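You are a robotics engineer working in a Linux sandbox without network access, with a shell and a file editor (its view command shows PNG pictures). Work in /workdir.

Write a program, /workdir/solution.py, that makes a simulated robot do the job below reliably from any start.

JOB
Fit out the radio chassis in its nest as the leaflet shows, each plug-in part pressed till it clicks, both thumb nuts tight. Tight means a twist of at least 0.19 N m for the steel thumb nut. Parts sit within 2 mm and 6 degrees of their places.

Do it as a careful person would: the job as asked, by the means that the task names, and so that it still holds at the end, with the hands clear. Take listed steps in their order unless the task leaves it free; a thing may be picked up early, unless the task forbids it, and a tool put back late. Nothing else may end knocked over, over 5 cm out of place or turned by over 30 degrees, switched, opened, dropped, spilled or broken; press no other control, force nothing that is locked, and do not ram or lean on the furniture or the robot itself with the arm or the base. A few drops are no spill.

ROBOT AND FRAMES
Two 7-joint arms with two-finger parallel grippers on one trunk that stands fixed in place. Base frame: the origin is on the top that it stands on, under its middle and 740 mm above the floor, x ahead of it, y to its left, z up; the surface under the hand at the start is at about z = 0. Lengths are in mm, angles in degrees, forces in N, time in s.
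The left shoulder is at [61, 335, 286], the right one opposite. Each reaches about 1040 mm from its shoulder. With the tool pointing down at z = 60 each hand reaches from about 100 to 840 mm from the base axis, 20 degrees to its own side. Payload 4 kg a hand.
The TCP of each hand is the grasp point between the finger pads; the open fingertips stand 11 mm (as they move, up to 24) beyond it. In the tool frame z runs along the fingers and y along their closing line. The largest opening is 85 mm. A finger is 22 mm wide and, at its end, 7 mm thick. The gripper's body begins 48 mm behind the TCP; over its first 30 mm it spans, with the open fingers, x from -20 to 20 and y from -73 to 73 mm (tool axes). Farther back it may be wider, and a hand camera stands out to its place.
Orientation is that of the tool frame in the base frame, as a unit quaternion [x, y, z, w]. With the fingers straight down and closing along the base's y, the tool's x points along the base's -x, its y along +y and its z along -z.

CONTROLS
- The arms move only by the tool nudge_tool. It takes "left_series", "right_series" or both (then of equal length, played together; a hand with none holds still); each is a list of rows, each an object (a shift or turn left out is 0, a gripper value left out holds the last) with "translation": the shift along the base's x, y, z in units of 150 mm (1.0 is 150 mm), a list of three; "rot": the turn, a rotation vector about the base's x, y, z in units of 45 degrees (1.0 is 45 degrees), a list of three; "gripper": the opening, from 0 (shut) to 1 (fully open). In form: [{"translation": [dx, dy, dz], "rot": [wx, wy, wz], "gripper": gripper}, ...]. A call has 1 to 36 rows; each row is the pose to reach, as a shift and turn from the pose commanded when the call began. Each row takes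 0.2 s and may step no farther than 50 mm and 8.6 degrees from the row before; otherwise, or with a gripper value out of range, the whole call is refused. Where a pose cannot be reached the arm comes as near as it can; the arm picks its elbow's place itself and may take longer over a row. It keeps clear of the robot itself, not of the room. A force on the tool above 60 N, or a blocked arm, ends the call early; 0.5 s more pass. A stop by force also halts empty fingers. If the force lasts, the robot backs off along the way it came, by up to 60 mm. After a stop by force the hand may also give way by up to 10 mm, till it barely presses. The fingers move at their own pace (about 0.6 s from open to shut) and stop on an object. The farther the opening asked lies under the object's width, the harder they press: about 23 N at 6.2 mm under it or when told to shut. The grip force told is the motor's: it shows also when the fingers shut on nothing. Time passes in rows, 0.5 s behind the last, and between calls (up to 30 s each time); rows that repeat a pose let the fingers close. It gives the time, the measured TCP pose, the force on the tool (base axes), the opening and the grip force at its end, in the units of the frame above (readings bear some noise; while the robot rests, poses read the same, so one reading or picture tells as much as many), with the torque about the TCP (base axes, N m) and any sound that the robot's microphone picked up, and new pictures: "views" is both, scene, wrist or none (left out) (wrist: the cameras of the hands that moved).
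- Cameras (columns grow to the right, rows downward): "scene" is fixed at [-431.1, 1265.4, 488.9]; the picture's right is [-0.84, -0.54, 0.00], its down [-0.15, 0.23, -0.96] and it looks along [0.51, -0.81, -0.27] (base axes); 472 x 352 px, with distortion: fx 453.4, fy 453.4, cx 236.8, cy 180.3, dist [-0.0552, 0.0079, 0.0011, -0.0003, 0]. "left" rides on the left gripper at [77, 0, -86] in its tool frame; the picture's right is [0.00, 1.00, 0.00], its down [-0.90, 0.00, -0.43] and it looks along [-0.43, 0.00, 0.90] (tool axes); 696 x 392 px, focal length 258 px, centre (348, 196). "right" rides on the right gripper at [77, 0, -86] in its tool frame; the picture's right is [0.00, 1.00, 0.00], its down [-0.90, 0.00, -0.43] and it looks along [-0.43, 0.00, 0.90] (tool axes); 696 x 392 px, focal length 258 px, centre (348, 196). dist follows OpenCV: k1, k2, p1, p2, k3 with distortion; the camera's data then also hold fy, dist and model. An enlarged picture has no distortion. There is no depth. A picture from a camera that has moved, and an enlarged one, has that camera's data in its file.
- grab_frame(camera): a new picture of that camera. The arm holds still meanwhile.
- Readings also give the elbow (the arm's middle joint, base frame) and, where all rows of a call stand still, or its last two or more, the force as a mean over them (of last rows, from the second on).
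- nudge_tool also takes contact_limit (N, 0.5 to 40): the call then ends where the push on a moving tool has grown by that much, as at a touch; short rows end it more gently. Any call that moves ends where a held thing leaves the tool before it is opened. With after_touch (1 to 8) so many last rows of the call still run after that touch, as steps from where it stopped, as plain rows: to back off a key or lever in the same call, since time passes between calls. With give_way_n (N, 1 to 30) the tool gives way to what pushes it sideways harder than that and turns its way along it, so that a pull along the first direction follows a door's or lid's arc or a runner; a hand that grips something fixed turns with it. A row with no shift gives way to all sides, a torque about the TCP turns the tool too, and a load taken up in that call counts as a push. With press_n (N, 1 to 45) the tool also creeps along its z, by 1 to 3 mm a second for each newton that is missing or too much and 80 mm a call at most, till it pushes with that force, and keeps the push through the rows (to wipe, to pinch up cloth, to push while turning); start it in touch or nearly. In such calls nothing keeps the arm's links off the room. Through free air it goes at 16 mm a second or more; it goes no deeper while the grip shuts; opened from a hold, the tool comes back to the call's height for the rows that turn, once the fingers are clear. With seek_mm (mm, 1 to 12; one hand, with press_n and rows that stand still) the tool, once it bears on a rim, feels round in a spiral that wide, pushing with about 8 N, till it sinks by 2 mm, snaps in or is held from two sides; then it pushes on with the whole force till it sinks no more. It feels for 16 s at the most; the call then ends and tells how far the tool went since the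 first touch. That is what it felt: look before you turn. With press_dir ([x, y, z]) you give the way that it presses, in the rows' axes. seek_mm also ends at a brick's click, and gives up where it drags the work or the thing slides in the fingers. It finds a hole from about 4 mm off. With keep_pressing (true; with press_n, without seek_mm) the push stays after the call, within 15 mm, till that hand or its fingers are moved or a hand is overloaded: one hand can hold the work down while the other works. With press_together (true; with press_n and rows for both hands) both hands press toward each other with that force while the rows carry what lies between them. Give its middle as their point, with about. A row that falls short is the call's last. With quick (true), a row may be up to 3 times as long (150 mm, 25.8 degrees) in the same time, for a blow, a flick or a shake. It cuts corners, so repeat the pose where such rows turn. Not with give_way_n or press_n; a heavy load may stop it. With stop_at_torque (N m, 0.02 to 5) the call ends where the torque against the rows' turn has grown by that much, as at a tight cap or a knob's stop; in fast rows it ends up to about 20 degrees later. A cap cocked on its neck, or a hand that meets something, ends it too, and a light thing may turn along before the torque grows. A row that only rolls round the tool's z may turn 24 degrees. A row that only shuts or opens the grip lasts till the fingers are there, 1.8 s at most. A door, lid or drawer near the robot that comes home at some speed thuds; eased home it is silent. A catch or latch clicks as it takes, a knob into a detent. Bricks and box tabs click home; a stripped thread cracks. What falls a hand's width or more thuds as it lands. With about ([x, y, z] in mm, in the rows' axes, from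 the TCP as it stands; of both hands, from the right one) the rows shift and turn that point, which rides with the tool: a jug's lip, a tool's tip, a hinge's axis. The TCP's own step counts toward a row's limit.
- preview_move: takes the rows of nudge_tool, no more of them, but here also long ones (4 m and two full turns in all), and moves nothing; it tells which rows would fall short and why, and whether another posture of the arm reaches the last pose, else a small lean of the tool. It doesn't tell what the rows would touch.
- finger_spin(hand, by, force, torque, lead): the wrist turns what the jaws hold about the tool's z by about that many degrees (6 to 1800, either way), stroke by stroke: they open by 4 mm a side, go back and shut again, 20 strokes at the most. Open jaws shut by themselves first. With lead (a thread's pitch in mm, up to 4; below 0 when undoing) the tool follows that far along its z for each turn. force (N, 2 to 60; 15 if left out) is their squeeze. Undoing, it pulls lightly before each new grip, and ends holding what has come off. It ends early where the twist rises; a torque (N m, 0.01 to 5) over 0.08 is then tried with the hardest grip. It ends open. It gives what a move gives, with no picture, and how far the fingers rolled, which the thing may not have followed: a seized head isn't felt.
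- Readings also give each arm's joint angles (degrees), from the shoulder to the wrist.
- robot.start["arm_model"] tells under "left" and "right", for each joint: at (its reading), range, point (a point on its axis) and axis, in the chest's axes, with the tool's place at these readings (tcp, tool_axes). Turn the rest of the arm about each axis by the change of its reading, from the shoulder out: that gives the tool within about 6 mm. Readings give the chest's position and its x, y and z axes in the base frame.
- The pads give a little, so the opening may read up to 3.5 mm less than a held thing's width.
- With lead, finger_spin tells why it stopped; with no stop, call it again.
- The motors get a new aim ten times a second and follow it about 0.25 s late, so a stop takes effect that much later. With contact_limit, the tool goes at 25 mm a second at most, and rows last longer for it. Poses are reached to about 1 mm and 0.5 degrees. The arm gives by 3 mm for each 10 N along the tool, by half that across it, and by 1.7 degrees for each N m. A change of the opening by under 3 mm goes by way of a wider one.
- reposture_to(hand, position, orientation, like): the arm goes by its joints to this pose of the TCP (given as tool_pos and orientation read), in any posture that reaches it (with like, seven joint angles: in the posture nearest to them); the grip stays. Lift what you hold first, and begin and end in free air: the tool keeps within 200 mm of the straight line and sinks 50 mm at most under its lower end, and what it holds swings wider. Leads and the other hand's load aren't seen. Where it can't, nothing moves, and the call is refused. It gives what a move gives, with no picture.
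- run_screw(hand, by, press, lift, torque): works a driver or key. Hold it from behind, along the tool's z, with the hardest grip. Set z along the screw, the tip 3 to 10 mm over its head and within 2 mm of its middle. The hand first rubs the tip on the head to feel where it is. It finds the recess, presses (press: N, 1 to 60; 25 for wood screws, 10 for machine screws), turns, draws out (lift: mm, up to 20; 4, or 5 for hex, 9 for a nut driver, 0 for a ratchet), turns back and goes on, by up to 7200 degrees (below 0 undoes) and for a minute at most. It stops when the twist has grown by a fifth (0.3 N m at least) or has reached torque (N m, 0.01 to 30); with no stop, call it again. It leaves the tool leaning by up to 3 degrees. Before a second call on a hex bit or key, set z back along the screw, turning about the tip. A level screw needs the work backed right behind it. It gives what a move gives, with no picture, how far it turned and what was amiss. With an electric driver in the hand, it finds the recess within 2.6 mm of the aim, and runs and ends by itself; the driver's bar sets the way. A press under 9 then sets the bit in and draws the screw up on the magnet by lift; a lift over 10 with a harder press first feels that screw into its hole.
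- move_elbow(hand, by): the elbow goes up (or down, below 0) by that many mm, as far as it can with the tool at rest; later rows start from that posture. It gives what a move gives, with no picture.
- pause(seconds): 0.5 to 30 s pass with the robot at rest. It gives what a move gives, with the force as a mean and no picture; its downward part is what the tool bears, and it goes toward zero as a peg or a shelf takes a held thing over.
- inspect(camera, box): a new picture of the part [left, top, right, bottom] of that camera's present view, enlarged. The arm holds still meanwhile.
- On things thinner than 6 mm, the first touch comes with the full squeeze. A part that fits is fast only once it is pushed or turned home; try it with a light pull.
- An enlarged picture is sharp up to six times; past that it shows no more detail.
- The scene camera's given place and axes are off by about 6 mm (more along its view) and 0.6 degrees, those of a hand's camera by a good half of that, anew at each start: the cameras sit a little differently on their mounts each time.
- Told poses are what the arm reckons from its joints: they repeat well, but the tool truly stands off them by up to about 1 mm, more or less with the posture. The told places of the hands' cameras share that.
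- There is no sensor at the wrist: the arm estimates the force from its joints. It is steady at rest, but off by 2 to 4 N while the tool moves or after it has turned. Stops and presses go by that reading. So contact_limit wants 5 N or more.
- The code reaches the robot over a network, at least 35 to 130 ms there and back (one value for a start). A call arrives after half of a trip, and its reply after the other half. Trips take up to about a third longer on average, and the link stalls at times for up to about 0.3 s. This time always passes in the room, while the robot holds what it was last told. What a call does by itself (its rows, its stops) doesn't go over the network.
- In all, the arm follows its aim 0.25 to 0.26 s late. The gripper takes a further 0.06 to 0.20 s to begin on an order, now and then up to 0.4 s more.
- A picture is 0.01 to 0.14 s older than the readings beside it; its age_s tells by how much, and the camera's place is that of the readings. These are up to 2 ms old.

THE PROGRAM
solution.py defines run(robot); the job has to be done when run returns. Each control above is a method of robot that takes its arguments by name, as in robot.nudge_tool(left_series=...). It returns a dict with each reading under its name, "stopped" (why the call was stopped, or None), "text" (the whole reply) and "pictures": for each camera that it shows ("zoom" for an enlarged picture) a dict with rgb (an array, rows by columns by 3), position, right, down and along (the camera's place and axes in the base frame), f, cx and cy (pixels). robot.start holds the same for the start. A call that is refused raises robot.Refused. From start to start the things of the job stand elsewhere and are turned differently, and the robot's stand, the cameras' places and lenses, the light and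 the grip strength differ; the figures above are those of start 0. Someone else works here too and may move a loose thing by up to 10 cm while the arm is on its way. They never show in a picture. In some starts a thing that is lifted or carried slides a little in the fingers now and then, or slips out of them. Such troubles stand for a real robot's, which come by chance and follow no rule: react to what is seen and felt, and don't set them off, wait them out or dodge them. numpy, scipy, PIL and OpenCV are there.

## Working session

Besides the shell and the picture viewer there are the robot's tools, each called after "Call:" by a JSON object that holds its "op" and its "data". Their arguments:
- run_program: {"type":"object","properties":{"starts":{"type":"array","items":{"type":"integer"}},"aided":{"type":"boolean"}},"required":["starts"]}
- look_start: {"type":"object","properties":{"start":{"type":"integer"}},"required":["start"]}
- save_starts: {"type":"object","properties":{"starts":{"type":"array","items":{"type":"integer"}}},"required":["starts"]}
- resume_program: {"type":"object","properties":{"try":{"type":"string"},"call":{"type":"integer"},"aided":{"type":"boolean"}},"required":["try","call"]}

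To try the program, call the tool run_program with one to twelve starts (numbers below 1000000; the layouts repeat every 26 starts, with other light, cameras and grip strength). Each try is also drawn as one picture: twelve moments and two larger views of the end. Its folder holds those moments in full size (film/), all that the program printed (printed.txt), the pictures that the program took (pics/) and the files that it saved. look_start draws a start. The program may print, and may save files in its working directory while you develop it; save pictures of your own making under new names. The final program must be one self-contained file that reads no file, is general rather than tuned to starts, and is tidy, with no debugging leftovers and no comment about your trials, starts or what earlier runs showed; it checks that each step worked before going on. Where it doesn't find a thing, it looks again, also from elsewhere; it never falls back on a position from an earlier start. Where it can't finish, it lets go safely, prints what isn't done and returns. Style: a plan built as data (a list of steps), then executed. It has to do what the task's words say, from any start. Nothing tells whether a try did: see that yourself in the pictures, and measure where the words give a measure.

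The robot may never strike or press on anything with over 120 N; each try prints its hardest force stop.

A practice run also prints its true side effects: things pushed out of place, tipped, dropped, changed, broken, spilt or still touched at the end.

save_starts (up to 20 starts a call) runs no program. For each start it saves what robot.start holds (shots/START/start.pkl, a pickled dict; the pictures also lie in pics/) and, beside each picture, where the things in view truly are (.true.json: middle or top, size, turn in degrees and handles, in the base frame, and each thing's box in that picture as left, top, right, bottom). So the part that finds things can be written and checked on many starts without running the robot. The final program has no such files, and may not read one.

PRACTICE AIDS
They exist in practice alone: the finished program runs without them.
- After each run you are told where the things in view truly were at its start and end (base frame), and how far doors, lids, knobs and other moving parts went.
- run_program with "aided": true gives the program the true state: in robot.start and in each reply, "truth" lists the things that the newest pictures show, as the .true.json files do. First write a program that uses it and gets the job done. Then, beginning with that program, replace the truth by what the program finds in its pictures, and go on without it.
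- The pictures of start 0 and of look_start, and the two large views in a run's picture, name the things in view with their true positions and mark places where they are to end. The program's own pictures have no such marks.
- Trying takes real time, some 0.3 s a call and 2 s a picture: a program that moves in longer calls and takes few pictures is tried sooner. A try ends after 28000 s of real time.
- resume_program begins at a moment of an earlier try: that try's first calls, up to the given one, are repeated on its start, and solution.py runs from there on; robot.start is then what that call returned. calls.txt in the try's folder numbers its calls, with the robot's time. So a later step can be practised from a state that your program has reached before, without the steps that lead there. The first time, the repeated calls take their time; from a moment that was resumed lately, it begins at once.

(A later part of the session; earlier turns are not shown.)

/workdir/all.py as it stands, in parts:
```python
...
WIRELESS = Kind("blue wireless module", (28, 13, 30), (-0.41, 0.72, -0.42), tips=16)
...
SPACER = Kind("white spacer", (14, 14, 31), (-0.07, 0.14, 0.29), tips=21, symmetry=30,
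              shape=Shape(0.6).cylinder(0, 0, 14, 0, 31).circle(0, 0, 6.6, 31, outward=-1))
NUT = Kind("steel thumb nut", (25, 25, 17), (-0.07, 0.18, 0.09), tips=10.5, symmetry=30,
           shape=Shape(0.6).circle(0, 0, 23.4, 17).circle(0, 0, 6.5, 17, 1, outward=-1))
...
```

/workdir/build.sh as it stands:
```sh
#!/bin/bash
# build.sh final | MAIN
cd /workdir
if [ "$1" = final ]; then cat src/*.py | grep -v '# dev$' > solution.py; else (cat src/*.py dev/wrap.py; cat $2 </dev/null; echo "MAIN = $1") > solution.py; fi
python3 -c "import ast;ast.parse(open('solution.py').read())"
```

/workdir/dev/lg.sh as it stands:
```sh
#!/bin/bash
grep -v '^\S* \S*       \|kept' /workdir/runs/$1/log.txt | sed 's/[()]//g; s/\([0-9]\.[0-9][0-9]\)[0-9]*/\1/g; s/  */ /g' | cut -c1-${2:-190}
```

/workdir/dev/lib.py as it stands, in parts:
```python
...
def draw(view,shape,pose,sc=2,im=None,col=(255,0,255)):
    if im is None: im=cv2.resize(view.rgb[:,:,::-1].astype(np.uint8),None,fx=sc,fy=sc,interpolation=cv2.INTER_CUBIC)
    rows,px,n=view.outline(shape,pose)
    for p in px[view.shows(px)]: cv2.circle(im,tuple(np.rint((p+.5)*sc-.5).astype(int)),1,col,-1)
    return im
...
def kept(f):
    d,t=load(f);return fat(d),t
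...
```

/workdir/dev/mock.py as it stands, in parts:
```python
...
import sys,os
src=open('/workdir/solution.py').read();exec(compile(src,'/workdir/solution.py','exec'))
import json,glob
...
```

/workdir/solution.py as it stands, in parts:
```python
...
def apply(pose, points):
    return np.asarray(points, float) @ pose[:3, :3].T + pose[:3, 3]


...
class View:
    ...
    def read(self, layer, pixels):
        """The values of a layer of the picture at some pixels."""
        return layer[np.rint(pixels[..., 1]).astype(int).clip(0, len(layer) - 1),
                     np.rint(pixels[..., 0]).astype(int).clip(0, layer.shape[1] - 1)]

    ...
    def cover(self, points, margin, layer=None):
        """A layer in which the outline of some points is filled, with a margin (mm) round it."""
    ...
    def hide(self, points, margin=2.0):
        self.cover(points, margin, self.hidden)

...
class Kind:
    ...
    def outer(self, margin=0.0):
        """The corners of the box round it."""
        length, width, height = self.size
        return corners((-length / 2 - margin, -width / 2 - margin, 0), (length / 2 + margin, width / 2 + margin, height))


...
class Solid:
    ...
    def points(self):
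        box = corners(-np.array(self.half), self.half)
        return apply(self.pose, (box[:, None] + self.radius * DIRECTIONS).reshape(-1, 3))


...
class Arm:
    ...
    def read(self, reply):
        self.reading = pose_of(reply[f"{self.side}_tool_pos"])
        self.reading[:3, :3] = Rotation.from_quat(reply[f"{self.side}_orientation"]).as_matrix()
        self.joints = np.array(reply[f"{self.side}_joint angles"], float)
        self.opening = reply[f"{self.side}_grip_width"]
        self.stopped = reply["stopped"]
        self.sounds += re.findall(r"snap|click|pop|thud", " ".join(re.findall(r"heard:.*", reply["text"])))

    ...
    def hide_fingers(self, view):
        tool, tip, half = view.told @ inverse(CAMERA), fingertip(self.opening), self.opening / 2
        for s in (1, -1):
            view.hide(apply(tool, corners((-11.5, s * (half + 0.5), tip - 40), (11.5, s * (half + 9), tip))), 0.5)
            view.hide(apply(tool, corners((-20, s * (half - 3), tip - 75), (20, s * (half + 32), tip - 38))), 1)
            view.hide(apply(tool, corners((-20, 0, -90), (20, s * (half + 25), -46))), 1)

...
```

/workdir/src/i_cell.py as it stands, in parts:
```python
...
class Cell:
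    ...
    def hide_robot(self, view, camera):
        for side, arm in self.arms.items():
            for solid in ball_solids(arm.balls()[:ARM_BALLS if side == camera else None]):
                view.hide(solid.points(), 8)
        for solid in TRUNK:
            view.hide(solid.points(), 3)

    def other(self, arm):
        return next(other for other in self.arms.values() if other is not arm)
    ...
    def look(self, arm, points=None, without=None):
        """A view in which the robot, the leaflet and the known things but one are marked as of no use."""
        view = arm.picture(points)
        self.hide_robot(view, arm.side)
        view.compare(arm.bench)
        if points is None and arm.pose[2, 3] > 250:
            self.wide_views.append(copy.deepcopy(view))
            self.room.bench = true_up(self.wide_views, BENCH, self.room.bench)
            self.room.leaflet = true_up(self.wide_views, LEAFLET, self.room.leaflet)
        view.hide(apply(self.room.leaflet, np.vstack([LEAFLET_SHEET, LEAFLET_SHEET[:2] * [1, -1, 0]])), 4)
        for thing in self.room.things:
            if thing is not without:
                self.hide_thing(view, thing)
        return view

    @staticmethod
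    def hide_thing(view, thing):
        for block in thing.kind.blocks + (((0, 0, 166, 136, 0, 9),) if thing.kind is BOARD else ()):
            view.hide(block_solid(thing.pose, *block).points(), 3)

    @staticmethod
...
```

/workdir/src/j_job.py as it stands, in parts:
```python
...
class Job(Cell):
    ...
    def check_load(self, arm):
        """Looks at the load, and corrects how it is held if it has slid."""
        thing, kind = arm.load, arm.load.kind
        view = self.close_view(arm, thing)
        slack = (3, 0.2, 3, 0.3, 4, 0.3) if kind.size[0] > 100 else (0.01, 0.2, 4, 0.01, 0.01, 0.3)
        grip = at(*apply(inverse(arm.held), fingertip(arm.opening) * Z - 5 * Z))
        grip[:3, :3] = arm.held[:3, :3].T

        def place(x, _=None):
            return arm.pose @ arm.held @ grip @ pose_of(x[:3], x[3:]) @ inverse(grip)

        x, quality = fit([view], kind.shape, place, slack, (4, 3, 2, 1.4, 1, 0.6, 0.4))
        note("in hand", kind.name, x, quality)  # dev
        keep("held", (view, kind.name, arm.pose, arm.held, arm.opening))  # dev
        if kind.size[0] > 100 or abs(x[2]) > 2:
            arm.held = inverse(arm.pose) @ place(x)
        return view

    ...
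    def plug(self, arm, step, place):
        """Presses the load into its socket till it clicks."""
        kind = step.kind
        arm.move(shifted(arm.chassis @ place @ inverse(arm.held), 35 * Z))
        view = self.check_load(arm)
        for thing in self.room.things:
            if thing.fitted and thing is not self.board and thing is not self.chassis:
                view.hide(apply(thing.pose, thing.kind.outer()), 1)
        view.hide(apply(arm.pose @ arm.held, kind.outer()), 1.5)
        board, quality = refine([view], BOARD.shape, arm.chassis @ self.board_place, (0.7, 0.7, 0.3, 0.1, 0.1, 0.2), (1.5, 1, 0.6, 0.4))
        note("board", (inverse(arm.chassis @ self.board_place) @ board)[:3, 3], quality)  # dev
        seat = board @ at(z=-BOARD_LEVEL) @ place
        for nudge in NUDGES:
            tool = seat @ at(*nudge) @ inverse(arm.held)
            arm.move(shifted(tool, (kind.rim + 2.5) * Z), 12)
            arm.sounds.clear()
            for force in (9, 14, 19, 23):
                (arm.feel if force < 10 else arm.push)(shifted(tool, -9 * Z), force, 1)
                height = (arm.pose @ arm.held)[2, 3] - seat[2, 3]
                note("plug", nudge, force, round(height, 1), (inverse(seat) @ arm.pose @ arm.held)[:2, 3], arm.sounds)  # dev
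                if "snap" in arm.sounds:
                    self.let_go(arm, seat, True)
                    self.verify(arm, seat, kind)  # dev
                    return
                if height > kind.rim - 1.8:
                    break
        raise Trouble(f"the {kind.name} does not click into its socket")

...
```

```bash
cd /workdir; dev/lg.sh 022_start1 260 | awk '/STEP board/{f=1} f' | grep -v 'identify\|scan' | head -150
```

```text
[106 #63] STEP board onto the studs, red ring over the red pin right pitch 8 cost 9 final True [292.4 381.75 12.56]
[115 #66] hover green main board 0.84 0.85 [ 0.33 1.05 -0.09] 0.46
[128 #73] in hand green main board [-0.33 0.17 -0.18 0.01 -0.01 0.2 ] 0.93
[138 #78] thread on 0, 0 0.6 [-0.41 -0.08]
[141 #81] board seated [-0.18 0.06 20.61] [-0.13 -0.23 -0.11] 0.76
[141 #81] STEP brown power connector into its socket left pitch 0 cost 4 final True [438.1 513.76 0. ]
[150 #84] hover brown power connector 0.85 0.90 [ 0.85 -0.21 0. ] 0.02
[165 #92] in hand brown power connector [ 0. 0.16 0.18 -0. -0. 0.09] 0.48
[165 #92] board [-0.27 0.4 0.24] 0.83
[171 #95] plug 0, 0 9 5.0 [-0.32 0.29] []
[173 #96] plug 0, 0 14 3.4 [-0.42 0.29] []
[176 #97] plug 0, 0 19 -0.1 [-0.42 -0.01] ['snap']
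[179 #100] seated brown power connector ['snap']
[179 #100] STEP grey speaker connector into its socket left pitch 0 cost 4 final True [154.37 673.17 0. ]
[186 #103] hover grey speaker connector 0.76 0.82 [1.23 0.86 0. ] 0.02
[200 #110] in hand grey speaker connector [ 0. -0.03 -1.72 0. 0. -0.05] 0.80
[200 #110] board [-0.08 -0.07 0.43] 0.96
[206 #113] plug 0, 0 9 4.8 [0.03 0.21] []
[208 #114] plug 0, 0 14 3.3 [0.23 0.01] []
[211 #115] plug 0, 0 19 -0.3 [ 0.13 -0.09] ['snap']
[214 #118] seated grey speaker connector ['snap']
[214 #118] STEP yellow phone connector into its socket left pitch 0 cost 3 final True [316.05 542.44 0. ]
[220 #121] hover yellow phone connector 0.81 0.83 [ 0.86 -0.09 0. ] 0.13
[232 #128] in hand yellow phone connector [-0. -0.17 -0.24 0. 0. -0.07] 0.67
[232 #128] board [-0.29 -0.27 0.23] 0.97
[238 #131] plug 0, 0 9 4.1 [-0.96 0.18] []
[242 #132] plug 0, 0 14 -0.1 [-0.71 0.43] ['snap']
[244 #135] seated yellow phone connector ['snap']
[244 #135] STEP silver tuner into its socket right pitch 0 cost 7 final True [ 400.27 -347.91 0. ]
[251 #138] hover silver tuner 0.76 1.0 [ 0.04 -0.02 0. ] 0.07
[271 #147] in hand silver tuner [ 0. 0.24 -1.57 -0. 0. 0.19] 0.81
[271 #147] board [-0.18 0.01 0.38] 0.69
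[278 #150] plug 0, 0 9 0.1 [0.48 0.1 ] ['snap']
[281 #153] seated silver tuner ['snap']
[281 #153] STEP blue wireless module into its socket left pitch 8 cost 10 final True [548.25 -39.43 0. ]
[291 #158] hover blue wireless module 0.89 1.0 [-0.41 -1.71 0. ] 0.10
[304 #166] in hand blue wireless module [-0. -0.37 -2.17 0. -0. -0.22] 0.73
[304 #166] board [-0.26 0.24 0.58] 0.76
[310 #169] plug 0, 0 9 5.8 [-0.82 -0.13] []
[315 #172] plug 0, 0 9 5.2 [-0.95 0.34] []
[320 #175] plug 1.3, 0 9 5.4 [-0.58 -0.07] []
[325 #178] plug -1.3, 0 9 5.3 [-1.32 0.08] []
[330 #181] plug 0, 1 9 5.3 [-0.81 0.98] []
[339 #186] plug 0, -1 9 1.9 [-0.81 -0.32] ['snap']
[342 #189] seated blue wireless module ['snap']
[342 #189] STEP gold shield can into its socket right pitch 0 cost 2 final True [457.26 -58.13 0. ]
[347 #192] hover gold shield can 0.77 0.92 [-0.82 0.29 0. ] 0.49
[363 #200] in hand gold shield can [ 0. -0. 0.18 -0. -0. 0.07] 0.62
[363 #200] board [-0.06 0.25 0.26] 0.93
[370 #203] plug 0, 0 9 0.1 [-0.33 0.14] ['snap']
[373 #206] seated gold shield can ['snap']
[373 #206] STEP black heat sink into its socket right pitch 0 cost 2 final True [ 526.2 -180.27 0. ]
[377 #209] hover black heat sink 0.53 0.75 [-0.5 0.07 0. ] 0.00
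[390 #217] in hand black heat sink [-0. 0.01 0.96 0. -0. -0.01] 0.60
[390 #217] board [ 0.11 -0.01 0.27] 0.61
[398 #220] plug 0, 0 9 0.3 [0.03 0.08] ['snap']
[401 #223] seated black heat sink ['snap']
[401 #223] STEP orange relay into its socket right pitch 0 cost 2 final True [ 385.78 -254.31 0. ]
[406 #226] hover orange relay 0.85 1.0 [-0.13 -0.21 0. ] 0.19
[418 #233] in hand orange relay [-0. -0. -1.47 -0. 0. 0. ] 0.76
[418 #233] board [0.04 0.17 0.21] 0.89
[426 #237] plug 0, 0 9 4.0 [0.57 0.08] []
[430 #238] plug 0, 0 14 0.0 [ 0.28 -0.02] ['snap']
[433 #241] seated orange relay ['snap']
[433 #241] STEP orange relay into its socket left pitch 0 cost 5 final True [ 254.89 -147.43 0. ]
[445 #246] hover orange relay 0.85 1.0 [-1.29 -1.39 0. ] 0.14
[457 #253] in hand orange relay [ 0. -0.24 0.44 0. 0. -0.11] 0.72
[457 #253] board [-0.28 0.27 0.29] 0.95
[464 #257] plug 0, 0 9 3.9 [-0.68 -0.46] []
[467 #258] plug 0, 0 14 -0.1 [-0.63 -0.21] ['snap']
[470 #261] seated orange relay ['snap']
[470 #261] STEP green blade fuse into its socket left pitch 0 cost 4 final True [248.74 -85.25 0. ]
[475 #264] hover green blade fuse 0.95 1.0 [-1.73 -0.98 0. ] 0.15
[486 #271] in hand green blade fuse [ 0. -0.06 -1.08 0. 0. -0.02] 0.62
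[486 #271] board [-0.25 0.04 0.29] 0.58
[492 #274] plug 0, 0 9 3.5 [-0.22 -0.13] []
[495 #275] plug 0, 0 14 -0.4 [-0.22 0.07] ['snap']
[498 #278] seated green blade fuse ['snap']
[498 #278] STEP red blade fuse into its socket left pitch 0 cost 2 final True [185.74 10.66 0. ]
[501 #281] hover red blade fuse 0.97 1.0 [-1.52 -0.37 0. ] 0.06
[512 #288] in hand red blade fuse [ 0. -0.12 -1.34 0. 0. -0.04] 0.77
[512 #288] board [-0.35 0.12 0.34] 0.54
[517 #291] plug 0, 0 9 3.8 [-0.05 0.03] []
[520 #292] plug 0, 0 14 -0.6 [-0.04 0.03] ['snap']
[523 #295] seated red blade fuse ['snap']
[523 #295] STEP first spacer onto its stud right pitch 0 cost 1 final True [398.87 205.96 0. ]
[534 #300] hover white spacer 0.97 0.97 [-0.43 0.61 0. ] 9.81e-23
[543 #307] in hand white spacer [ 0. 0.09 0.35 -0. 0. 0.01] 0.61
[554 #312] thread on 0, 0 0.3 [-0.34 0.06]
[556 #315] seated white spacer ['snap']
[556 #315] STEP second spacer onto its stud right pitch 16 cost 21 final True [144.09 316. 0. ]
[564 #318] hover white spacer 0.0 None [-1.19 -0.49 0. ] 6.99e-21
[564 #318] TROUBLE the white spacer is no longer where it was
[568 #321] REFUSED reposture_to [165.88, 270.02, 340.07] [80.0, 46.36, -0.0, 29.98, -0.0, 103.64, -80.0] it found no way there; nothing moved
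[568 #321] survey trouble the robot refused a move: it found no way there; nothing moved
[568 #321] REFUSED reposture_to [146.77, 161.69, 340.07] [80.0, 26.22, -0.0, 66.13, -0.0, 87.63, -80.0] it found no way there; nothing moved
[568 #321] survey trouble the robot refused a move: it found no way there; nothing moved
[568 #321] REFUSED reposture_to [165.88, 270.02, 340.07] [80.0, 46.36, -0.0, 29.98, -0.0, 103.64, -160.0] it found no way there; nothing moved
[568 #321] survey trouble the robot refused a move: it found no way there; nothing moved
[581 #329] STEP second spacer onto its stud right pitch 16 cost 21 final True [142.56 314.18 0. ]
[595 #334] hover white spacer 0.0 None [0.43 0.91 0. ] 0.0
[595 #334] TROUBLE the white spacer is no longer where it was
[602 #342] STEP second spacer onto its stud right pitch 16 cost 20 final True [143.44 315.83 0. ]
[607 #345] hover white spacer 0.0 None [-0.49 -0.36 0. ] 0.0
[607 #345] TROUBLE the white spacer is no longer where it was
[614 #353] STEP second spacer onto its stud right pitch 16 cost 20 final True [143.07 315.9 0. ]
[618 #356] hover white spacer 0.0 None [-0.33 -0.47 0. ] 0.0
[618 #356] TROUBLE the white spacer is no longer where it was
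[625 #364] STEP second spacer onto its stud right pitch 16 cost 20 final True [143.38 315.83 0. ]
[630 #367] hover white spacer 0.0 None [-0.64 -0.42 0. ] 0.0
[630 #367] TROUBLE the white spacer is no longer where it was
[637 #375] STEP second spacer onto its stud right pitch 16 cost 20 final True [143.4 316.12 0. ]
[641 #378] hover white spacer 0.0 None [-0.68 -0.67 0. ] 7.58e-22
[641 #378] TROUBLE the white spacer is no longer where it was
[648 #386] STEP second spacer onto its stud right pitch 16 cost 20 final True [143.6 315.89 0. ]
[653 #389] hover white spacer 0.0 None [-0.93 -0.35 0. ] 1.68e-22
[653 #389] TROUBLE the white spacer is no longer where it was
[660 #397] STEP second spacer onto its stud right pitch 16 cost 20 final True [143.37 315.91 0. ]
[665 #400] hover white spacer 0.0 None [-0.25 -0.65 0. ] 0.0
[665 #400] TROUBLE the white spacer is no longer where it was
[668 #403] STEP bridge onto the spacers right pitch 0 cost 2 final True [356.1 -5.81 0. ]
[674 #406] hover hold-down bridge 0.89 1.0 [-1.04 0.49 0. ] 0.32
[685 #413] in hand hold-down bridge [-0.05 0.17 0.17 0.13 -0.76 -0.07] 0.85
[693 #418] thread on 0, 0 -0.6 [ 0.09 -0.03]
[696 #421] seated hold-down bridge ['snap']
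[696 #421] STEP first thumb nut tight right pitch 0 cost 2 final True [ 394.23 -169.35 0. ]
[702 #424] hover steel thumb nut 0.79 0.90 [-1.54 0.45 0. ] 0.0
[713 #431] in hand steel thumb nut [-0. 0.18 -0.29 -0. 0. -0. ] 0.74
[720 #436] thread on 0, 0 6.2 [-0.53 0.76]
[783 #438] spun 2.98 0.79 [-0.48 -0.18 3.75] que: [-0.27, 0.12, -0.12] | right_grip_width: 38.1 | right_grip_force: 0.0 | right_joint angles: [82.3, 53.5, 32.3, 67.4, -28.3, 66.1, -170.0] | right_elbow: [112.0, 6.0, 533.0] | chest position: [0.1, 0.0, 285.7] |
[855 #441] spun 0.97 0.79 [-0.68 -0.17 4.43] rque: [0.03, -0.05, 0.17] | right_grip_width: 37.7 | right_grip_force: 0.1 | right_joint angles: [81.4, 53.0, 29.4, 67.1, -25.1, 65.6, -162.4] | right_elbow: [117.0, 3.1, 536.0] | chest position: [0.1, 0.0, 285.7] |
[896 #444] spun 0.29 0.71 [-0.64 -0.83 1.75] ce: 0.1 | right_joint angles: [74.4, 51.3, 14.5, 67.2, -12.5, 62.5, -107.9] | right_elbow: [153.9, -13.8, 546.9] | chest position: [0.1, 0.0, 285.7] | chest axes: [[1.0, 0.0, 0.0], [0.0, 1.0, 0.0], [0.0, 0.0, 1.0]] 
[923 #447] STEP second thumb nut tight left pitch 20 cost 15 final False [ 150.17 -331.04 0. ]
[944 #453] hover steel thumb nut 0.64 0.86 [-0.48 -2.52 0. ] 0.0
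[960 #460] in hand steel thumb nut [-0. -0.3 0. -0. 0. 0.04] 0.88
[967 #464] set down 0.05
[970 #466] STEP second thumb nut tight right pitch 0 cost 1 final True [152.38 157.99 0. ]
[982 #471] hover steel thumb nut 0.84 0.90 [0.73 1.57 0. ] 3.18e-15
[992 #478] in hand steel thumb nut [ 0. -0.1 0.35 -0. -0. 0. ] 0.88
[999 #483] thread on 0, 0 6.6 [ 0.25 -0.22]
[1060 #485] spun 3.78 0.78 [-0.96 -0.34 4.67] ue: [-0.05, 0.15, -0.28] | right_grip_width: 37.7 | right_grip_force: 0.2 | right_joint angles: [91.8, 45.1, 51.3, 98.4, -41.3, 57.6, -175.2] | right_elbow: [57.9, -28.1, 579.0] | chest position: [0.1, 0.0, 285.7] 
[1134 #488] spun 1.16 0.79 [-0.15 -0.05 4.09] rque: [0.17, 0.36, 0.17] | right_grip_width: 37.7 | right_grip_force: 0.1 | right_joint angles: [90.5, 44.4, 49.6, 98.7, -40.9, 56.6, -175.5] | right_elbow: [65.0, -32.0, 583.0] | chest position: [0.1, 0.0, 285.7] 
[1193 #491] spun -0.52 0.80 [-0.26 -0.34 1.39] que: [-0.2, 0.04, -0.22] | right_grip_width: 37.7 | right_grip_force: 0.0 | right_joint angles: [91.0, 44.6, 50.1, 99.4, -41.8, 55.8, -175.1] | right_elbow: [61.9, -31.2, 582.0] | chest position: [0.1, 0.0, 285.7]
[1233 #494] spun -1.20 0.92 [ 0.15 -0.25 2.51] rce: 0.1 | right_joint angles: [68.8, 37.0, 12.9, 97.9, -11.4, 46.2, -68.8] | right_elbow: [156.9, -94.9, 621.1] | chest position: [0.1, 0.0, 285.7] | chest axes: [[1.0, 0.0, 0.0], [0.0, 1.0, 0.0], [0.0, 0.0, 1.0]
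```

View /workdir/runs/022_start1/film.png

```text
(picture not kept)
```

```bash
cd /workdir; grep -n 'finge\|spun' runs/022_start1/log.txt | sed 's/right_joint.*//' | cut -c1-420; grep -A22 'STEP blue' runs/022_start1/log.txt | cut -c1-200 | tail -14; cd dev; python3 - <<'EOF'
from lib import *
fs=sorted(glob.glob('/workdir/runs/022_start1/*hover.pkl'));ims=[]
for f in fs:
    (v,name,g,p),t=kept(f)
    if name=='white spacer' and len(ims)<2:
        im=draw(v,SPACER.shape,p,sc=1);im[v.hidden>0]//=2;ims.append(im)
for f in sorted(glob.glob('/workdir/runs/022_start1/*nut.pkl'))[:3]:
    (v,seat),t=kept(f);ims.append(draw(v,NUT.shape,seat,sc=1))
for f in sorted(glob.glob('/workdir/runs/022_start1/*held.pkl')):
    (v,name,ap,held,op),t=kept(f)
    if 'blue' in name: ims.append(draw(v,WIRELESS.shape,ap@held,sc=1))
cv2.imwrite('/workdir/pics/m.png',np.vstack([np.hstack(ims[i:i+3]) for i in range(0,len(ims),3)]))
EOF
```

```text
564:[783 #437]       r finge {'by': 1080, 'force': 15, 'torque': 0.2, 'lead': 1.0} -> [292.6, 232.2, 95.7] w 38.1 F [1.7, 1.7, 0.2] [  82   54   32   67  -28   66 -170]  fingers rolled: 930.0 strokes: 6
565:[783 #438] spun 2.984538516882239 0.7900706980993929 [-0.48 -0.18  3.75] que: [-0.27, 0.12, -0.12] | right_grip_width: 38.1 | right_grip_force: 0.0 | 
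568:[855 #440]       r finge {'by': 1080, 'force': 15, 'torque': 0.2, 'lead': 1.0} -> [292.3, 232.2, 96.3] w 37.7 F [0.1, 0.1, -0.6] [  81   53   29   67  -25   66 -162]  fingers rolled: 890.0 strokes: 6
569:[855 #441] spun 0.9726640014432419 0.79055806533138 [-0.68 -0.17  4.43] rque: [0.03, -0.05, 0.17] | right_grip_width: 37.7 | right_grip_force: 0.1 | 
572:[896 #443]       r finge {'by': 720, 'force': 15, 'torque': 0.22, 'lead': 1.0} -> [292.4, 231.5, 93.6] w 37.7 F [-0.8, -1.3, 1.6] [  74   51   14   67  -12   62 -108] the twist at the wrist rose to the torque asked for fingers rolled: 322.0 strokes: 4 stopped: the twist at the wrist rose to the torque asked for
573:[896 #444] spun 0.29601051243184884 0.7178592482946322 [-0.64 -0.83  1.75] ce: 0.1 | 
576:[922 #446]       r finge {'by': 120, 'force': 15, 'torque': 0.3, 'lead': 0.0} -> [292.0, 231.5, 94.6] w 37.7 F [0.0, 0.5, -0.5] [  81   53   28   67  -24   65 -160]  fingers rolled: 120.0 strokes: 3
622:[1060 #484]       r finge {'by': 1080, 'force': 15, 'torque': 0.2, 'lead': 1.0} -> [291.6, 87.4, 95.8] w 37.7 F [3.2, 1.4, -1.6] [  92   45   51   98  -41   58 -175]  fingers rolled: 810.0 strokes: 6
623:[1060 #485] spun 3.781110021746251 0.7843093823684262 [-0.96 -0.34  4.67] ue: [-0.05, 0.15, -0.28] | right_grip_width: 37.7 | right_grip_force: 0.2 | 
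626:[1134 #487]       r finge {'by': 1080, 'force': 15, 'torque': 0.2, 'lead': 1.0} -> [292.4, 87.7, 95.2] w 37.7 F [4.8, 1.1, -2.4] [  90   44   50   99  -41   57 -176]  fingers rolled: 900.0 strokes: 6
627:[1134 #488] spun 1.160455601572231 0.7908953916918766 [-0.15 -0.05  4.09] rque: [0.17, 0.36, 0.17] | right_grip_width: 37.7 | right_grip_force: 0.1 | 
630:[1193 #490]       r finge {'by': 720, 'force': 15, 'torque': 0.22, 'lead': 1.0} -> [292.3, 87.4, 92.5] w 37.7 F [3.5, 2.2, -1.5] [  91   45   50   99  -42   56 -175]  fingers rolled: 720.0 strokes: 5
631:[1193 #491] spun -0.5273579818985823 0.802608305478562 [-0.26 -0.34  1.39] que: [-0.2, 0.04, -0.22] | right_grip_width: 37.7 | right_grip_force: 0.0 | 
634:[1233 #493]       r finge {'by': 720, 'force': 15, 'torque': 0.22, 'lead': 1.0} -> [292.7, 87.5, 93.6] w 37.7 F [0.3, -3.5, 0.1] [ 69  37  13  98 -11  46 -69] the twist at the wrist rose to the torque asked for fingers rolled: 279.0 strokes: 4 stopped: the twist at the wrist rose to the torque asked for
635:[1233 #494] spun -1.2027016000503252 0.9270832184859806 [ 0.15 -0.25  2.51] rce: 0.1 | 
638:[1244 #496]       r finge {'by': 120, 'force': 15, 'torque': 0.3, 'lead': 0.0} -> [291.7, 88.6, 93.0] w 37.7 F [2.8, 1.5, -1.4] [  86   42   41   98  -34   53 -170]  fingers rolled: 120.0 strokes: 2
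[297 #161]       l nudge [0 0 0] g=0 lim=None -> [549.1, -43.0, 40.0] w 12.9 F [-0.1, 0.7, 0.6] 
[298 #162]       l nudge [ 0.  0. 95.] g=-1 lim=None -> [548.6, -43.1, 135.1] w 12.9 F [-0.2, -0.4, -0.6] 
[301 #163]       l repos [45 28  0 88  0 64 27] -> [399.2, -9.2, 210.7] w 12.9 F [0.3, -0.7, -0.1] [44 28 -2 88  1 64 27] 
[303 #164]       l repos [ 47  20   0 120   7  46  37] -> [292.0, 120.2, 134.7] w 12.9 F [0.0, -1.7, -0.8] [ 45  20  -3 120   9  46  35] 
[304 #165]       l nudge [ -0.     0.11 -38.27] g=-1 lim=None -> [292.0, 120.0, 96.7] w 12.9 F [-0.7, 0.3, 0.6] 
[304 #166] in hand blue wireless module [-0.   -0.37 -2.17  0.   -0.   -0.22] 0.7334024970668058
[304 #166]    kept 039_held
[304 #166] board [-0.26  0.24  0.58] 0.7683643069842474
[306 #167]       l nudge [ -0.06   0.68 -27.04] g=-1 lim=None -> [291.7, 120.5, 69.5] w 12.9 F [0.2, -0.4, -0.6] 
[308 #168]       l nudge [  0.    0.  -18.5] g=-1 lim=9 -> [292.0, 120.3, 66.1] w 12.9 F [0.1, -3.2, -0.9] stopped in row 7 (left hand): the force on the tool changed by as much as was asked; the comm
[310 #169]       l nudge [  0.     0.   -15.04] g=-1 lim=9 -> [292.3, 120.5, 65.9] w 12.9 F [0.5, 0.5, -0.6] stopped in row 7 (left hand): the force on the tool changed by as much as was asked; the co
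[310 #169] plug (0, 0) 9 5.8 [-0.82 -0.13] []
[311 #170]       l nudge [0.   0.   3.66] g=-1 lim=None -> [292.3, 120.7, 69.5] w 12.9 F [-2.7, -2.5, -2.9] 
[313 #171]       l nudge [  0.    0.  -18.5] g=-1 lim=9 -> [292.1, 120.6, 65.9] w 12.9 F [-0.1, -1.7, 3.6] stopped in row 7 (left hand): the force on the tool changed by as much as was asked; the comm
```

View /workdir/pics/m.png

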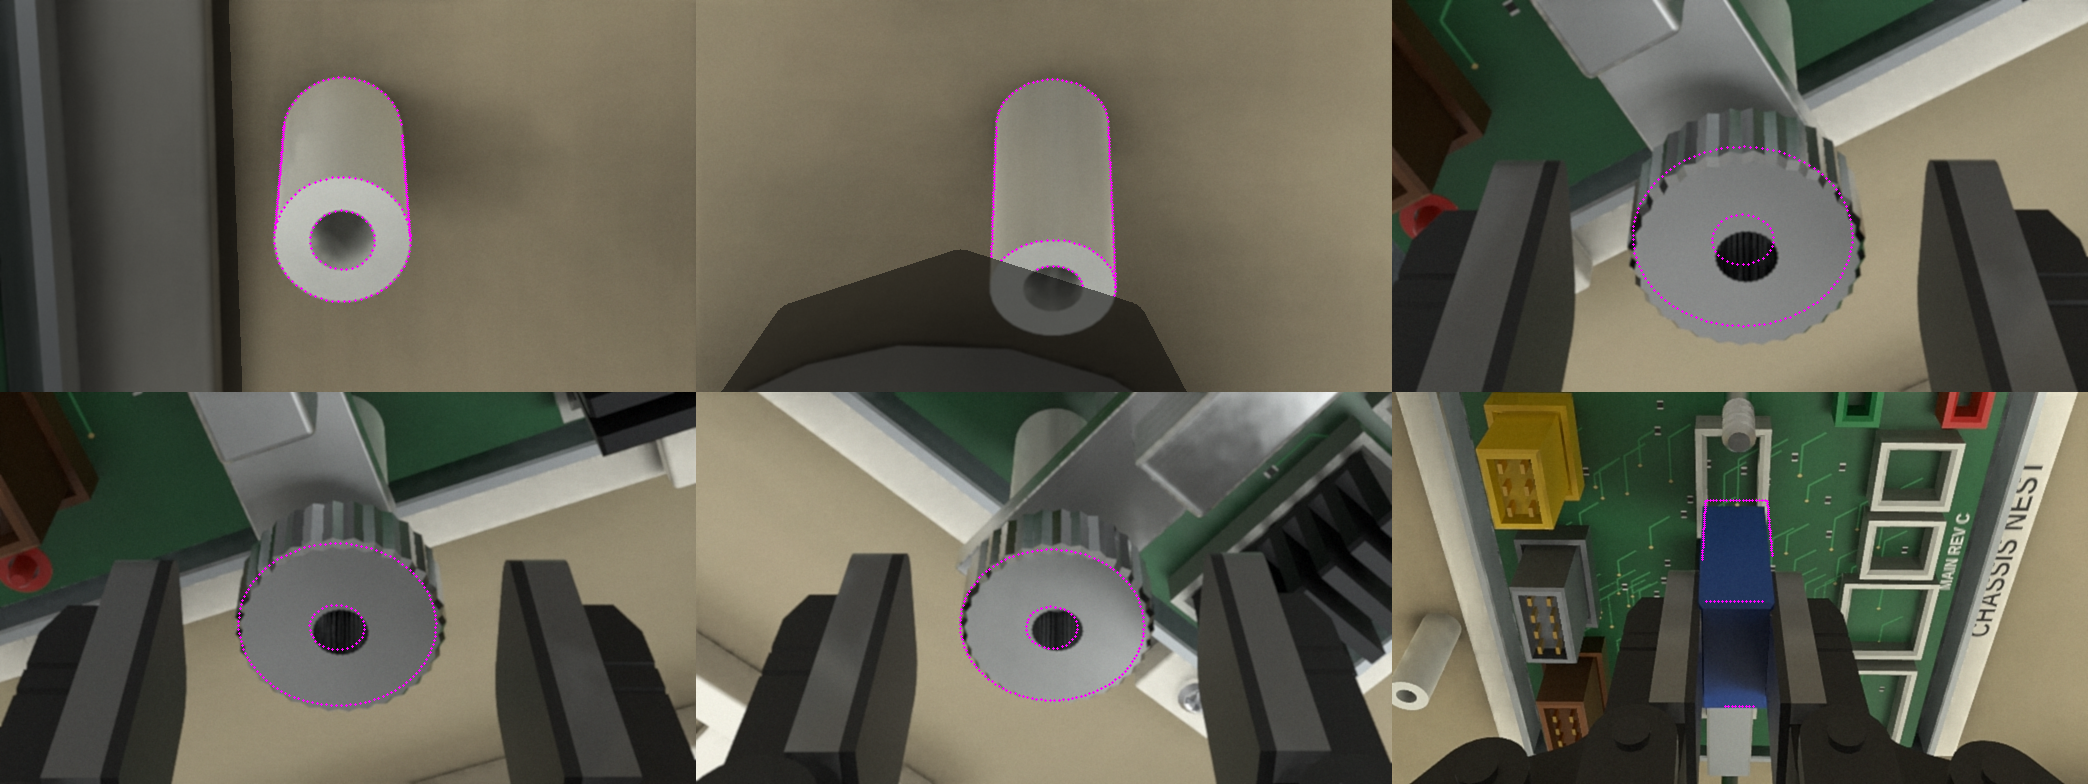

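```bash
cd /workdir; python3 - <<'EOF'
def sub(f,a,b,n=1):
    s=open(f).read();assert a in s,(f,a);open(f,'w').write(s.replace(a,b,n))
c='src/i_cell.py'
sub(c,'''            view.hide(solid.points(), 3)

    def other''','''            view.hide(np.maximum(solid.points(), [-np.inf, -np.inf, 0]), 5)

    def other''')
sub(c,'''                self.hide_thing(view, thing)
        return view

    @staticmethod
    def hide_thing''','''                self.hide_thing(view, thing)
        if without and not without.fitted:
            view.hidden[view.cover(apply(without.pose, without.kind.outer()), 3) > 0] = 0
            arm.hide_fingers(view)
        return view

    @staticmethod
    def hide_thing''')
j='src/j_job.py'
sub(j,"abs(x[2]) > 2:","x[2] > 2:")
sub(j,"if height > kind.rim - 1.8:","if height > kind.rim - (1.1 if force < 10 else 2.0):")
EOF
./build.sh plain_run; cp solution.py /tmp/sol_mock.py; sed -i "s|src=open('/workdir/solution.py').read();exec(compile(src,'/workdir/solution.py','exec'))|SRC=os.environ.get('SRC','/workdir/solution.py');src=open(SRC).read();exec(compile(src,SRC,'exec'))|" dev/mock.py
cd dev; (SRC=/tmp/sol_mock.py OMP_NUM_THREADS=1 nohup python3 mock.py $(seq 2 25) > /tmp/mock_all.txt 2>&1 &)
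```

```text
(no output)
```

Call:
{"op": "run_program", "data": {"starts": [4], "aided": true}}

```text
start 4: the program ran to its end; ended at 1579 s after 850 calls; force stops 0; side effects: none; picture: runs/023_start4/film.png
truly, at the start (base frame, mm): green main board middle [222.0, 71.0, 24.0], turned 93.0 degrees; white spacer middle [63.0, 200.0, 16.0], turned 66.0 degrees; white spacer middle [327.0, 102.0, 16.0], turned 164.0 degrees; hold-down bridge middle [341.0, -87.0, 8.0], turned -95.0 degrees; brown power connector middle [70.0, 108.0, 12.0], turned -120.0 degrees; grey speaker connector middle [231.0, 391.0, 12.0], turned 152.0 degrees; yellow phone connector middle [73.0, 254.0, 12.0], turned -69.0 degrees; silver tuner middle [338.0, -211.0, 15.0], turned -120.0 degrees; blue wireless module middle [150.0, -505.0, 15.0], turned 94.0 degrees; black heat sink middle [344.0, -448.0, 13.0], turned 138.0 degrees; gold shield can middle [287.0, -308.0, 8.0], turned -32.0 degrees; orange relay middle [-39.0, -257.0, 11.0], turned 12.0 degrees; orange relay middle [211.0, -293.0, 11.0], turned 82.0 degrees; green blade fuse middle [278.0, -345.0, 10.0], turned -25.0 degrees; steel thumb nut middle [220.0, -341.0, 9.0], turned -41.0 degrees; steel thumb nut middle [402.0, -426.0, 9.0], turned -123.0 degrees
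truly, at the end (base frame, mm): green main board middle [192.0, -140.0, 32.0], turned -90.0 degrees; white spacer middle [63.0, 200.0, 16.0], turned 66.0 degrees; white spacer middle [192.0, -68.0, 38.0], turned 68.0 degrees; hold-down bridge middle [369.0, -88.0, 8.0], turned -95.0 degrees; brown power connector middle [242.0, -94.0, 34.0], turned -90.0 degrees; grey speaker connector middle [242.0, -142.0, 34.0], turned 90.0 degrees; yellow phone connector middle [375.0, -367.0, 11.0], turned 85.0 degrees; silver tuner middle [192.0, -106.0, 37.0], turned -91.0 degrees; blue wireless module middle [150.0, -505.0, 15.0], turned 94.0 degrees; black heat sink middle [343.0, -449.0, 13.0], turned 134.0 degrees; gold shield can middle [145.0, -127.0, 30.0], turned -90.0 degrees; orange relay middle [-39.0, -257.0, 11.0], turned 12.0 degrees; orange relay middle [145.0, -156.0, 33.0], turned 90.0 degrees; red blade fuse middle [168.0, -334.0, 10.0], turned -54.0 degrees; green blade fuse middle [276.0, -364.0, 3.0], turned 20.0 degrees; steel thumb nut middle [192.0, -68.0, 66.0], turned -102.0 degrees
FAILED grey speaker connector into its socket the grey speaker connector is out of reach
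FAILED yellow phone connector into its socket the hand did not reach its place: None
FAILED blue wireless module into its socket there is no free way for the arm
FAILED black heat sink into its socket there is no free way for the arm
FAILED orange relay into its socket there is no free way for the arm
FAILED green blade fuse into its socket the hand did not reach its place: stopped in row 1 (left hand): the held thing left the tool; the commanded pose is now the measured one
FAILED red blade fuse into its socket there is no free way for the arm
FAILED second spacer onto its stud there is no free way for the arm
FAILED bridge onto the spacers the hand did not reach its place: stopped in row 1 (left hand): the held thing left the tool; the commanded pose is now the measured one
FAILED second thumb nut tight not found: steel thumb nut
done
robot time 1578.6 real 1311 cpu 179
```

```bash
cd /workdir; dev/lg.sh 023_start4 200 | awk '/STEP board/{f=1} f' | grep -v 'identify\|scan\|] board' | head -120
```

```text
[136 #75] STEP board onto the studs, red ring over the red pin left pitch 0 cost 9 final True [221.74 70.99 12.71]
[154 #80] hover green main board 0.64 0.87 [-0.01 -0.13 -0.06] 0.21
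[173 #87] in hand green main board [ 0.2 0.1 0.47 -0.17 0.16 0.06] 0.88
[183 #92] thread on 0, 0 0.4 [0.44 0.11]
[186 #95] STEP brown power connector into its socket right pitch 0 cost 4 final True [ 70.22 107.71 0. ]
[201 #100] hover brown power connector 0.76 0.88 [0.6 0.3 0. ] 0.02
[214 #107] in hand brown power connector [-0. -0.15 1.08 0. 0. -0.08] 0.52
[219 #110] plug 0, 0 9 7.3 [ 0.05 -0.01] []
[223 #113] plug 0, 0 9 7.0 [0.15 0.09] []
[228 #116] plug 1.3, 0 9 6.7 [1.05 0.29] []
[233 #119] plug -1.3, 0 9 6.6 [ 0.05 -0.31] []
[237 #122] plug 0, 1 9 6.8 [0.1 0.65] []
[242 #125] plug 0, -1 9 6.6 [ 0.35 -0.41] []
[242 #125] TROUBLE the brown power connector does not click into its socket
[251 #130] in hand brown power connector [-0. -0.14 0.56 0. 0. -0.07] 0.84
[258 #134] set down 2.17
[261 #136] STEP brown power connector into its socket right pitch 0 cost 2 final True [ 70.82 108.01 0. ]
[263 #139] hover brown power connector 0.72 0.90 [-0.66 0.21 0. ] 0.00
[276 #146] in hand brown power connector [-0. -0.09 -0.1 0. 0. -0.06] 0.58
[282 #149] plug 0, 0 9 4.8 [ 0.25 -0.35] []
[284 #150] plug 0, 0 14 3.2 [ 0.3 -0.31] []
[287 #151] plug 0, 0 19 -0.1 [ 0.16 -0.06] ['snap']
[290 #154] seated brown power connector ['snap']
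[290 #154] STEP grey speaker connector into its socket left pitch 16 cost 27 final True [232.3 391.13 0. ]
[296 #157] hover grey speaker connector 0.71 0.75 [-0.6 -0.14 0. ] 0.09
[318 #166] in hand grey speaker connector [-0. 0.06 -1.64 -0. -0. 0.09] 0.83
[324 #169] plug 0, 0 9 5.2 [0.09 0.22] []
[327 #170] plug 0, 0 14 3.4 [-0.11 0.12] []
[330 #171] plug 0, 0 19 -0.2 [-0.81 -0.39] ['snap']
[334 #173] TROUBLE the hand did not reach its place: None
[337 #176] TROUBLE the grey speaker connector is out of reach
[339 #178] TROUBLE the grey speaker connector is out of reach
[342 #180] TROUBLE the grey speaker connector is out of reach
[344 #182] TROUBLE the grey speaker connector is out of reach
[346 #184] TROUBLE the grey speaker connector is out of reach
[348 #186] TROUBLE the grey speaker connector is out of reach
[350 #188] TROUBLE the grey speaker connector is out of reach
[352 #190] STEP yellow phone connector into its socket right pitch 16 cost 34 final True [ 73.32 255.23 0. ]
[375 #196] hover yellow phone connector 0.75 0.86 [ 0.6 -1.91 0. ] 0.15
[382 #200] TROUBLE the hand did not reach its place: None
[385 #203] STEP silver tuner into its socket left pitch 0 cost 3 final True [ 336.37 -211.17 0. ]
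[406 #211] hover silver tuner 0.75 1.0 [ 1.05 -0.39 0. ] 0.04
[417 #218] in hand silver tuner [ 0. 0.15 0.55 0. -0. 0.14] 0.74
[424 #221] plug 0, 0 9 0.1 [-0.08 0.04] ['snap']
[427 #224] seated silver tuner ['snap']
[427 #224] STEP blue wireless module into its socket right pitch 16 cost 29 final True [ 150.1 -505.89 0. ]
[427 #224] TROUBLE there is no free way for the arm
[431 #226] STEP gold shield can into its socket left pitch 0 cost 2 final True [ 286.19 -309.08 0. ]
[437 #229] hover gold shield can 0.53 0.56 [0.71 2. 0. ] 0.02
[450 #236] in hand gold shield can [ 0. 0.11 0.33 -0. 0. 0.07] 0.47
[456 #239] plug 0, 0 9 -0.0 [0.04 0.15] ['snap']
[459 #242] seated gold shield can ['snap', 'pop']
[459 #242] STEP black heat sink into its socket right pitch 0 cost 10 final True [ 344.12 -448.24 0. ]
[459 #242] TROUBLE there is no free way for the arm
[464 #245] STEP orange relay into its socket left pitch 0 cost 2 final True [ 208.99 -292.07 0. ]
[469 #248] hover orange relay 0.88 1.0 [ 1.13 -1.13 0. ] 0.10
[481 #256] in hand orange relay [ 0. -0.13 -1.73 0. 0. -0.01] 0.95
[488 #259] plug 0, 0 9 3.7 [-0.02 -0.22] []
[491 #260] plug 0, 0 14 0.1 [-0.51 -0.32] ['snap']
[494 #263] seated orange relay ['snap']
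[494 #263] STEP orange relay into its socket left pitch 0 cost 7 final True [ -39.78 -255.94 0. ]
[494 #263] TROUBLE there is no free way for the arm
[501 #266] STEP green blade fuse into its socket left pitch 0 cost 8 final True [ 278.86 -345.76 0. ]
[508 #269] hover green blade fuse 0.93 1.0 [-0.96 0.38 0. ] 0.19
[515 #273] TROUBLE the green blade fuse left the fingers
[517 #275] STEP red blade fuse into its socket left pitch 10 cost 11 final False [ 166.47 -332.03 0. ]
[523 #278] hover red blade fuse 0.90 1.0 [ 1.98 -0.35 0. ] 0.00
[537 #283] REFUSED reposture_to [64.21, -147.85, 128.76] [85.35, 38.33, 0.0, 86.98, -7.28, 62.51, -36.54] it found no way there; nothing moved
[537 #283] TROUBLE the robot refused a move: it found no way there; nothing moved
[543 #286] in hand red blade fuse [-0. -0.11 -1.19 0. -0. -0.02] 0.45
[550 #290] set down 0.21
[555 #293] STEP first spacer onto its stud left pitch 0 cost 3 final True [327.3 102.13 0. ]
[563 #296] hover white spacer 0.95 0.96 [0.03 0.53 0. ] 1.06e-22
[575 #303] in hand white spacer [ 0. -0.05 0.34 -0. 0. 0.01] 0.77
[584 #308] thread on 0, 0 0.4 [ 0.16 -0.04]
[588 #311] seated white spacer ['snap']
[588 #311] STEP second spacer onto its stud right pitch 16 cost 24 final True [ 62.98 201.07 0. ]
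[588 #311] TROUBLE there is no free way for the arm
[592 #313] STEP bridge onto the spacers left pitch 0 cost 1 final True [339.79 -87.67 0. ]
[596 #316] hover hold-down bridge 0.93 1.0 [0.7 0.08 0. ] 0.02
[604 #320] TROUBLE the hold-down bridge left the fingers
[606 #322] STEP first thumb nut tight left pitch 0 cost 3 final True [ 218.33 -341.07 0. ]
[611 #325] hover steel thumb nut 0.77 0.90 [1.39 0.11 0. ] 0.0
[624 #332] in hand steel thumb nut [-0. 0.18 -0.5 0. 0. 0. ] 0.86
[630 #337] thread on 0, 0 6.3 [-0.44 -0.27]
[691 #339] spun 3.84 0.75 [-0.66 -0.09 3.99] : [0.07, 0.23, 0.05] | right_grip_width: 13.9 | right_grip_force: 33.0 | right_joint angles: [133.5, 28.3, -2.2, 87.6, 1.1, 64.3, -101.0] | right_elbow: [-
[763 #342] spun 1.13 0.76 [-0.65 0.39 3.71] [-0.12, 0.01, 0.04] | right_grip_width: 13.9 | right_grip_force: 32.9 | right_joint angles: [133.4, 28.3, -2.2, 87.6, 1.1, 64.3, -101.1] | right_elbow: [-72
[815 #345] spun 0.19 0.83 [-0.78 0.21 2.3 ] 32.2 | right_joint angles: [133.4, 28.3, -2.2, 87.6, 1.1, 64.3, -101.1] | right_elbow: [-72.8, -182.0, 656.0] | chest position: [-0.0, -0.1, 285.8] | chest 
[828 #348] STEP second thumb nut tight right pitch 0 cost 13 final False [ 402.85 -426.61 0. ]
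[850 #355] hover steel thumb nut 0.76 0.86 [-0.27 0.08 0. ] 0.0
[861 #361] in hand steel thumb nut [-0. -0.17 0.12 -0. 0. -0. ] 0.83
[868 #365] set down 0.05
[871 #367] STEP second thumb nut tight left pitch 0 cost 2 final True [ 322.7 -262.85 0. ]
[885 #373] hover steel thumb nut 0.92 0.97 [-1.07 0.58 0. ] 0.0
[892 #377] TROUBLE the fingers did not close on the steel thumb nut
[897 #380] STEP second thumb nut tight left pitch 0 cost 1 final True [ 321.63 -262.27 0. ]
[899 #383] hover steel thumb nut 0.0 0.0 [0. 0. 0.] 0.0
[899 #383] TROUBLE the steel thumb nut is no longer where it was
[949 #419] survey trouble there is no free way for the arm
[1039 #478] TROUBLE not found: steel thumb nut
[1168 #571] TROUBLE not found: steel thumb nut
[1214 #603] survey trouble there is no free way for the arm
[1312 #660] TROUBLE not found: steel thumb nut
[1448 #754] TROUBLE not found: steel thumb nut
[1574 #847] TROUBLE not found: steel thumb nut
```

```bash
cat /tmp/mock_all.txt | grep -v '^done' | cut -c1-200; grep -n 'left the tool\|thud' /workdir/runs/023_start4/log.txt | cut -c1-260
```

```text
== 2
CRASH Trouble('not found: yellow phone connector, gold shield can, white spacer')
robot time 202.11419002849672 real 31 cpu 31
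not in place: ['board onto the studs, red ring over the red pin', 'brown power connector into its socket', 'grey speaker connector into its socket', 'yellow phone connector into its socket', 'silver t
== 3
CRASH Trouble('not found: white spacer')
robot time 183.66675804812786 real 22 cpu 53
not in place: ['board onto the studs, red ring over the red pin', 'brown power connector into its socket', 'grey speaker connector into its socket', 'yellow phone connector into its socket', 'silver t
== 4
robot time 1366.0349260445694 real 46 cpu 100
not in place: []
== 5
robot time 1206.2793100412362 real 48 cpu 147
not in place: []
== 6
CRASH Trouble('not found: hold-down bridge')
robot time 210.7513393496672 real 24 cpu 171
not in place: ['board onto the studs, red ring over the red pin', 'brown power connector into its socket', 'grey speaker connector into its socket', 'yellow phone connector into its socket', 'silver t
== 7
robot time 1214.9812187324521 real 46 cpu 217
not in place: []
== 8
robot time 1144.7792482963343 real 47 cpu 263
not in place: []
== 9
robot time 1342.844010407511 real 64 cpu 326
not in place: []
== 10
FAILED orange relay into its socket the orange relay is out of reach
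robot time 1290.8652263364447 real 433 cpu 752
not in place: ['orange relay into its socket']
== 11
CRASH Trouble('not found: hold-down bridge')
robot time 231.96641031279398 real 30 cpu 782
not in place: ['board onto the studs, red ring over the red pin', 'brown power connector into its socket', 'grey speaker connector into its socket', 'yellow phone connector into its socket', 'silver t
== 12
robot time 1248.5536970227859 real 53 cpu 834
not in place: []
== 13
robot time 1113.4547099196232 real 48 cpu 883
not in place: []
== 14
CRASH Trouble('not found: silver tuner, blue wireless module, gold shield can, black heat sink, orange relay, green blade fuse, red blade fuse, hold-down bridge, steel thumb nut')
robot time 152.7463440908253 real 21 cpu 904
not in place: ['board onto the studs, red ring over the red pin', 'brown power connector into its socket', 'grey speaker connector into its socket', 'yellow phone connector into its socket', 'silver t
== 15
CRASH Trouble('not found: grey speaker connector, black heat sink')
robot time 187.41454362042106 real 23 cpu 927
not in place: ['board onto the studs, red ring over the red pin', 'brown power connector into its socket', 'grey speaker connector into its socket', 'yellow phone connector into its socket', 'silver t
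== 16
robot time 1201.5644310896753 real 106 cpu 1032
not in place: []
== 17
robot time 1194.686149554276 real 49 cpu 1081
not in place: []
== 18
robot time 1110.9660279618324 real 39 cpu 1120
not in place: []
== 19
robot time 1176.868015543587 real 45 cpu 1164
not in place: []
== 20
CRASH Trouble('not found: hold-down bridge')
robot time 205.80540058469992 real 28 cpu 1193
not in place: ['board onto the studs, red ring over the red pin', 'brown power connector into its socket', 'grey speaker connector into its socket', 'yellow phone connector into its socket', 'silver t
== 21
FAILED red blade fuse into its socket the red blade fuse is out of reach
robot time 1330.5896843294902 real 112 cpu 1304
not in place: ['red blade fuse into its socket']
== 22
FAILED board onto the studs, red ring over the red pin the green main board is no longer where it was
CRASH AttributeError("'Job' object has no attribute 'board_place'")
robot time 467.3160946506828 real 66 cpu 1370
not in place: ['board onto the studs, red ring over the red pin', 'brown power connector into its socket', 'grey speaker connector into its socket', 'yellow phone connector into its socket', 'silver t
== 23
robot time 1260.2118917995442 real 57 cpu 1426
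not in place: []
== 24
CRASH Trouble('not found: hold-down bridge')
robot time 200.3310110276696 real 32 cpu 1458
not in place: ['board onto the studs, red ring over the red pin', 'brown power connector into its socket', 'grey speaker connector into its socket', 'yellow phone connector into its socket', 'silver t
== 25
robot time 1254.1661726432853 real 52 cpu 1510
not in place: []
326:[517 #275]       l nudge [0.   0.   6.67] g=-1 lim=None -> [278.1, -345.7, 127.9] w 0.0 F [-0.9, 1.2, -0.6] stopped in row 1 (left hand): the held thing left the tool; the commanded pose is now the measured one
384:[606 #322]       l nudge [0.   0.   8.79] g=-1 lim=None -> [340.4, -87.0, 126.5] w 0.0 F [-2.9, 1.0, 2.1] stopped in row 1 (left hand): the held thing left the tool; the commanded pose is now the measured one
```

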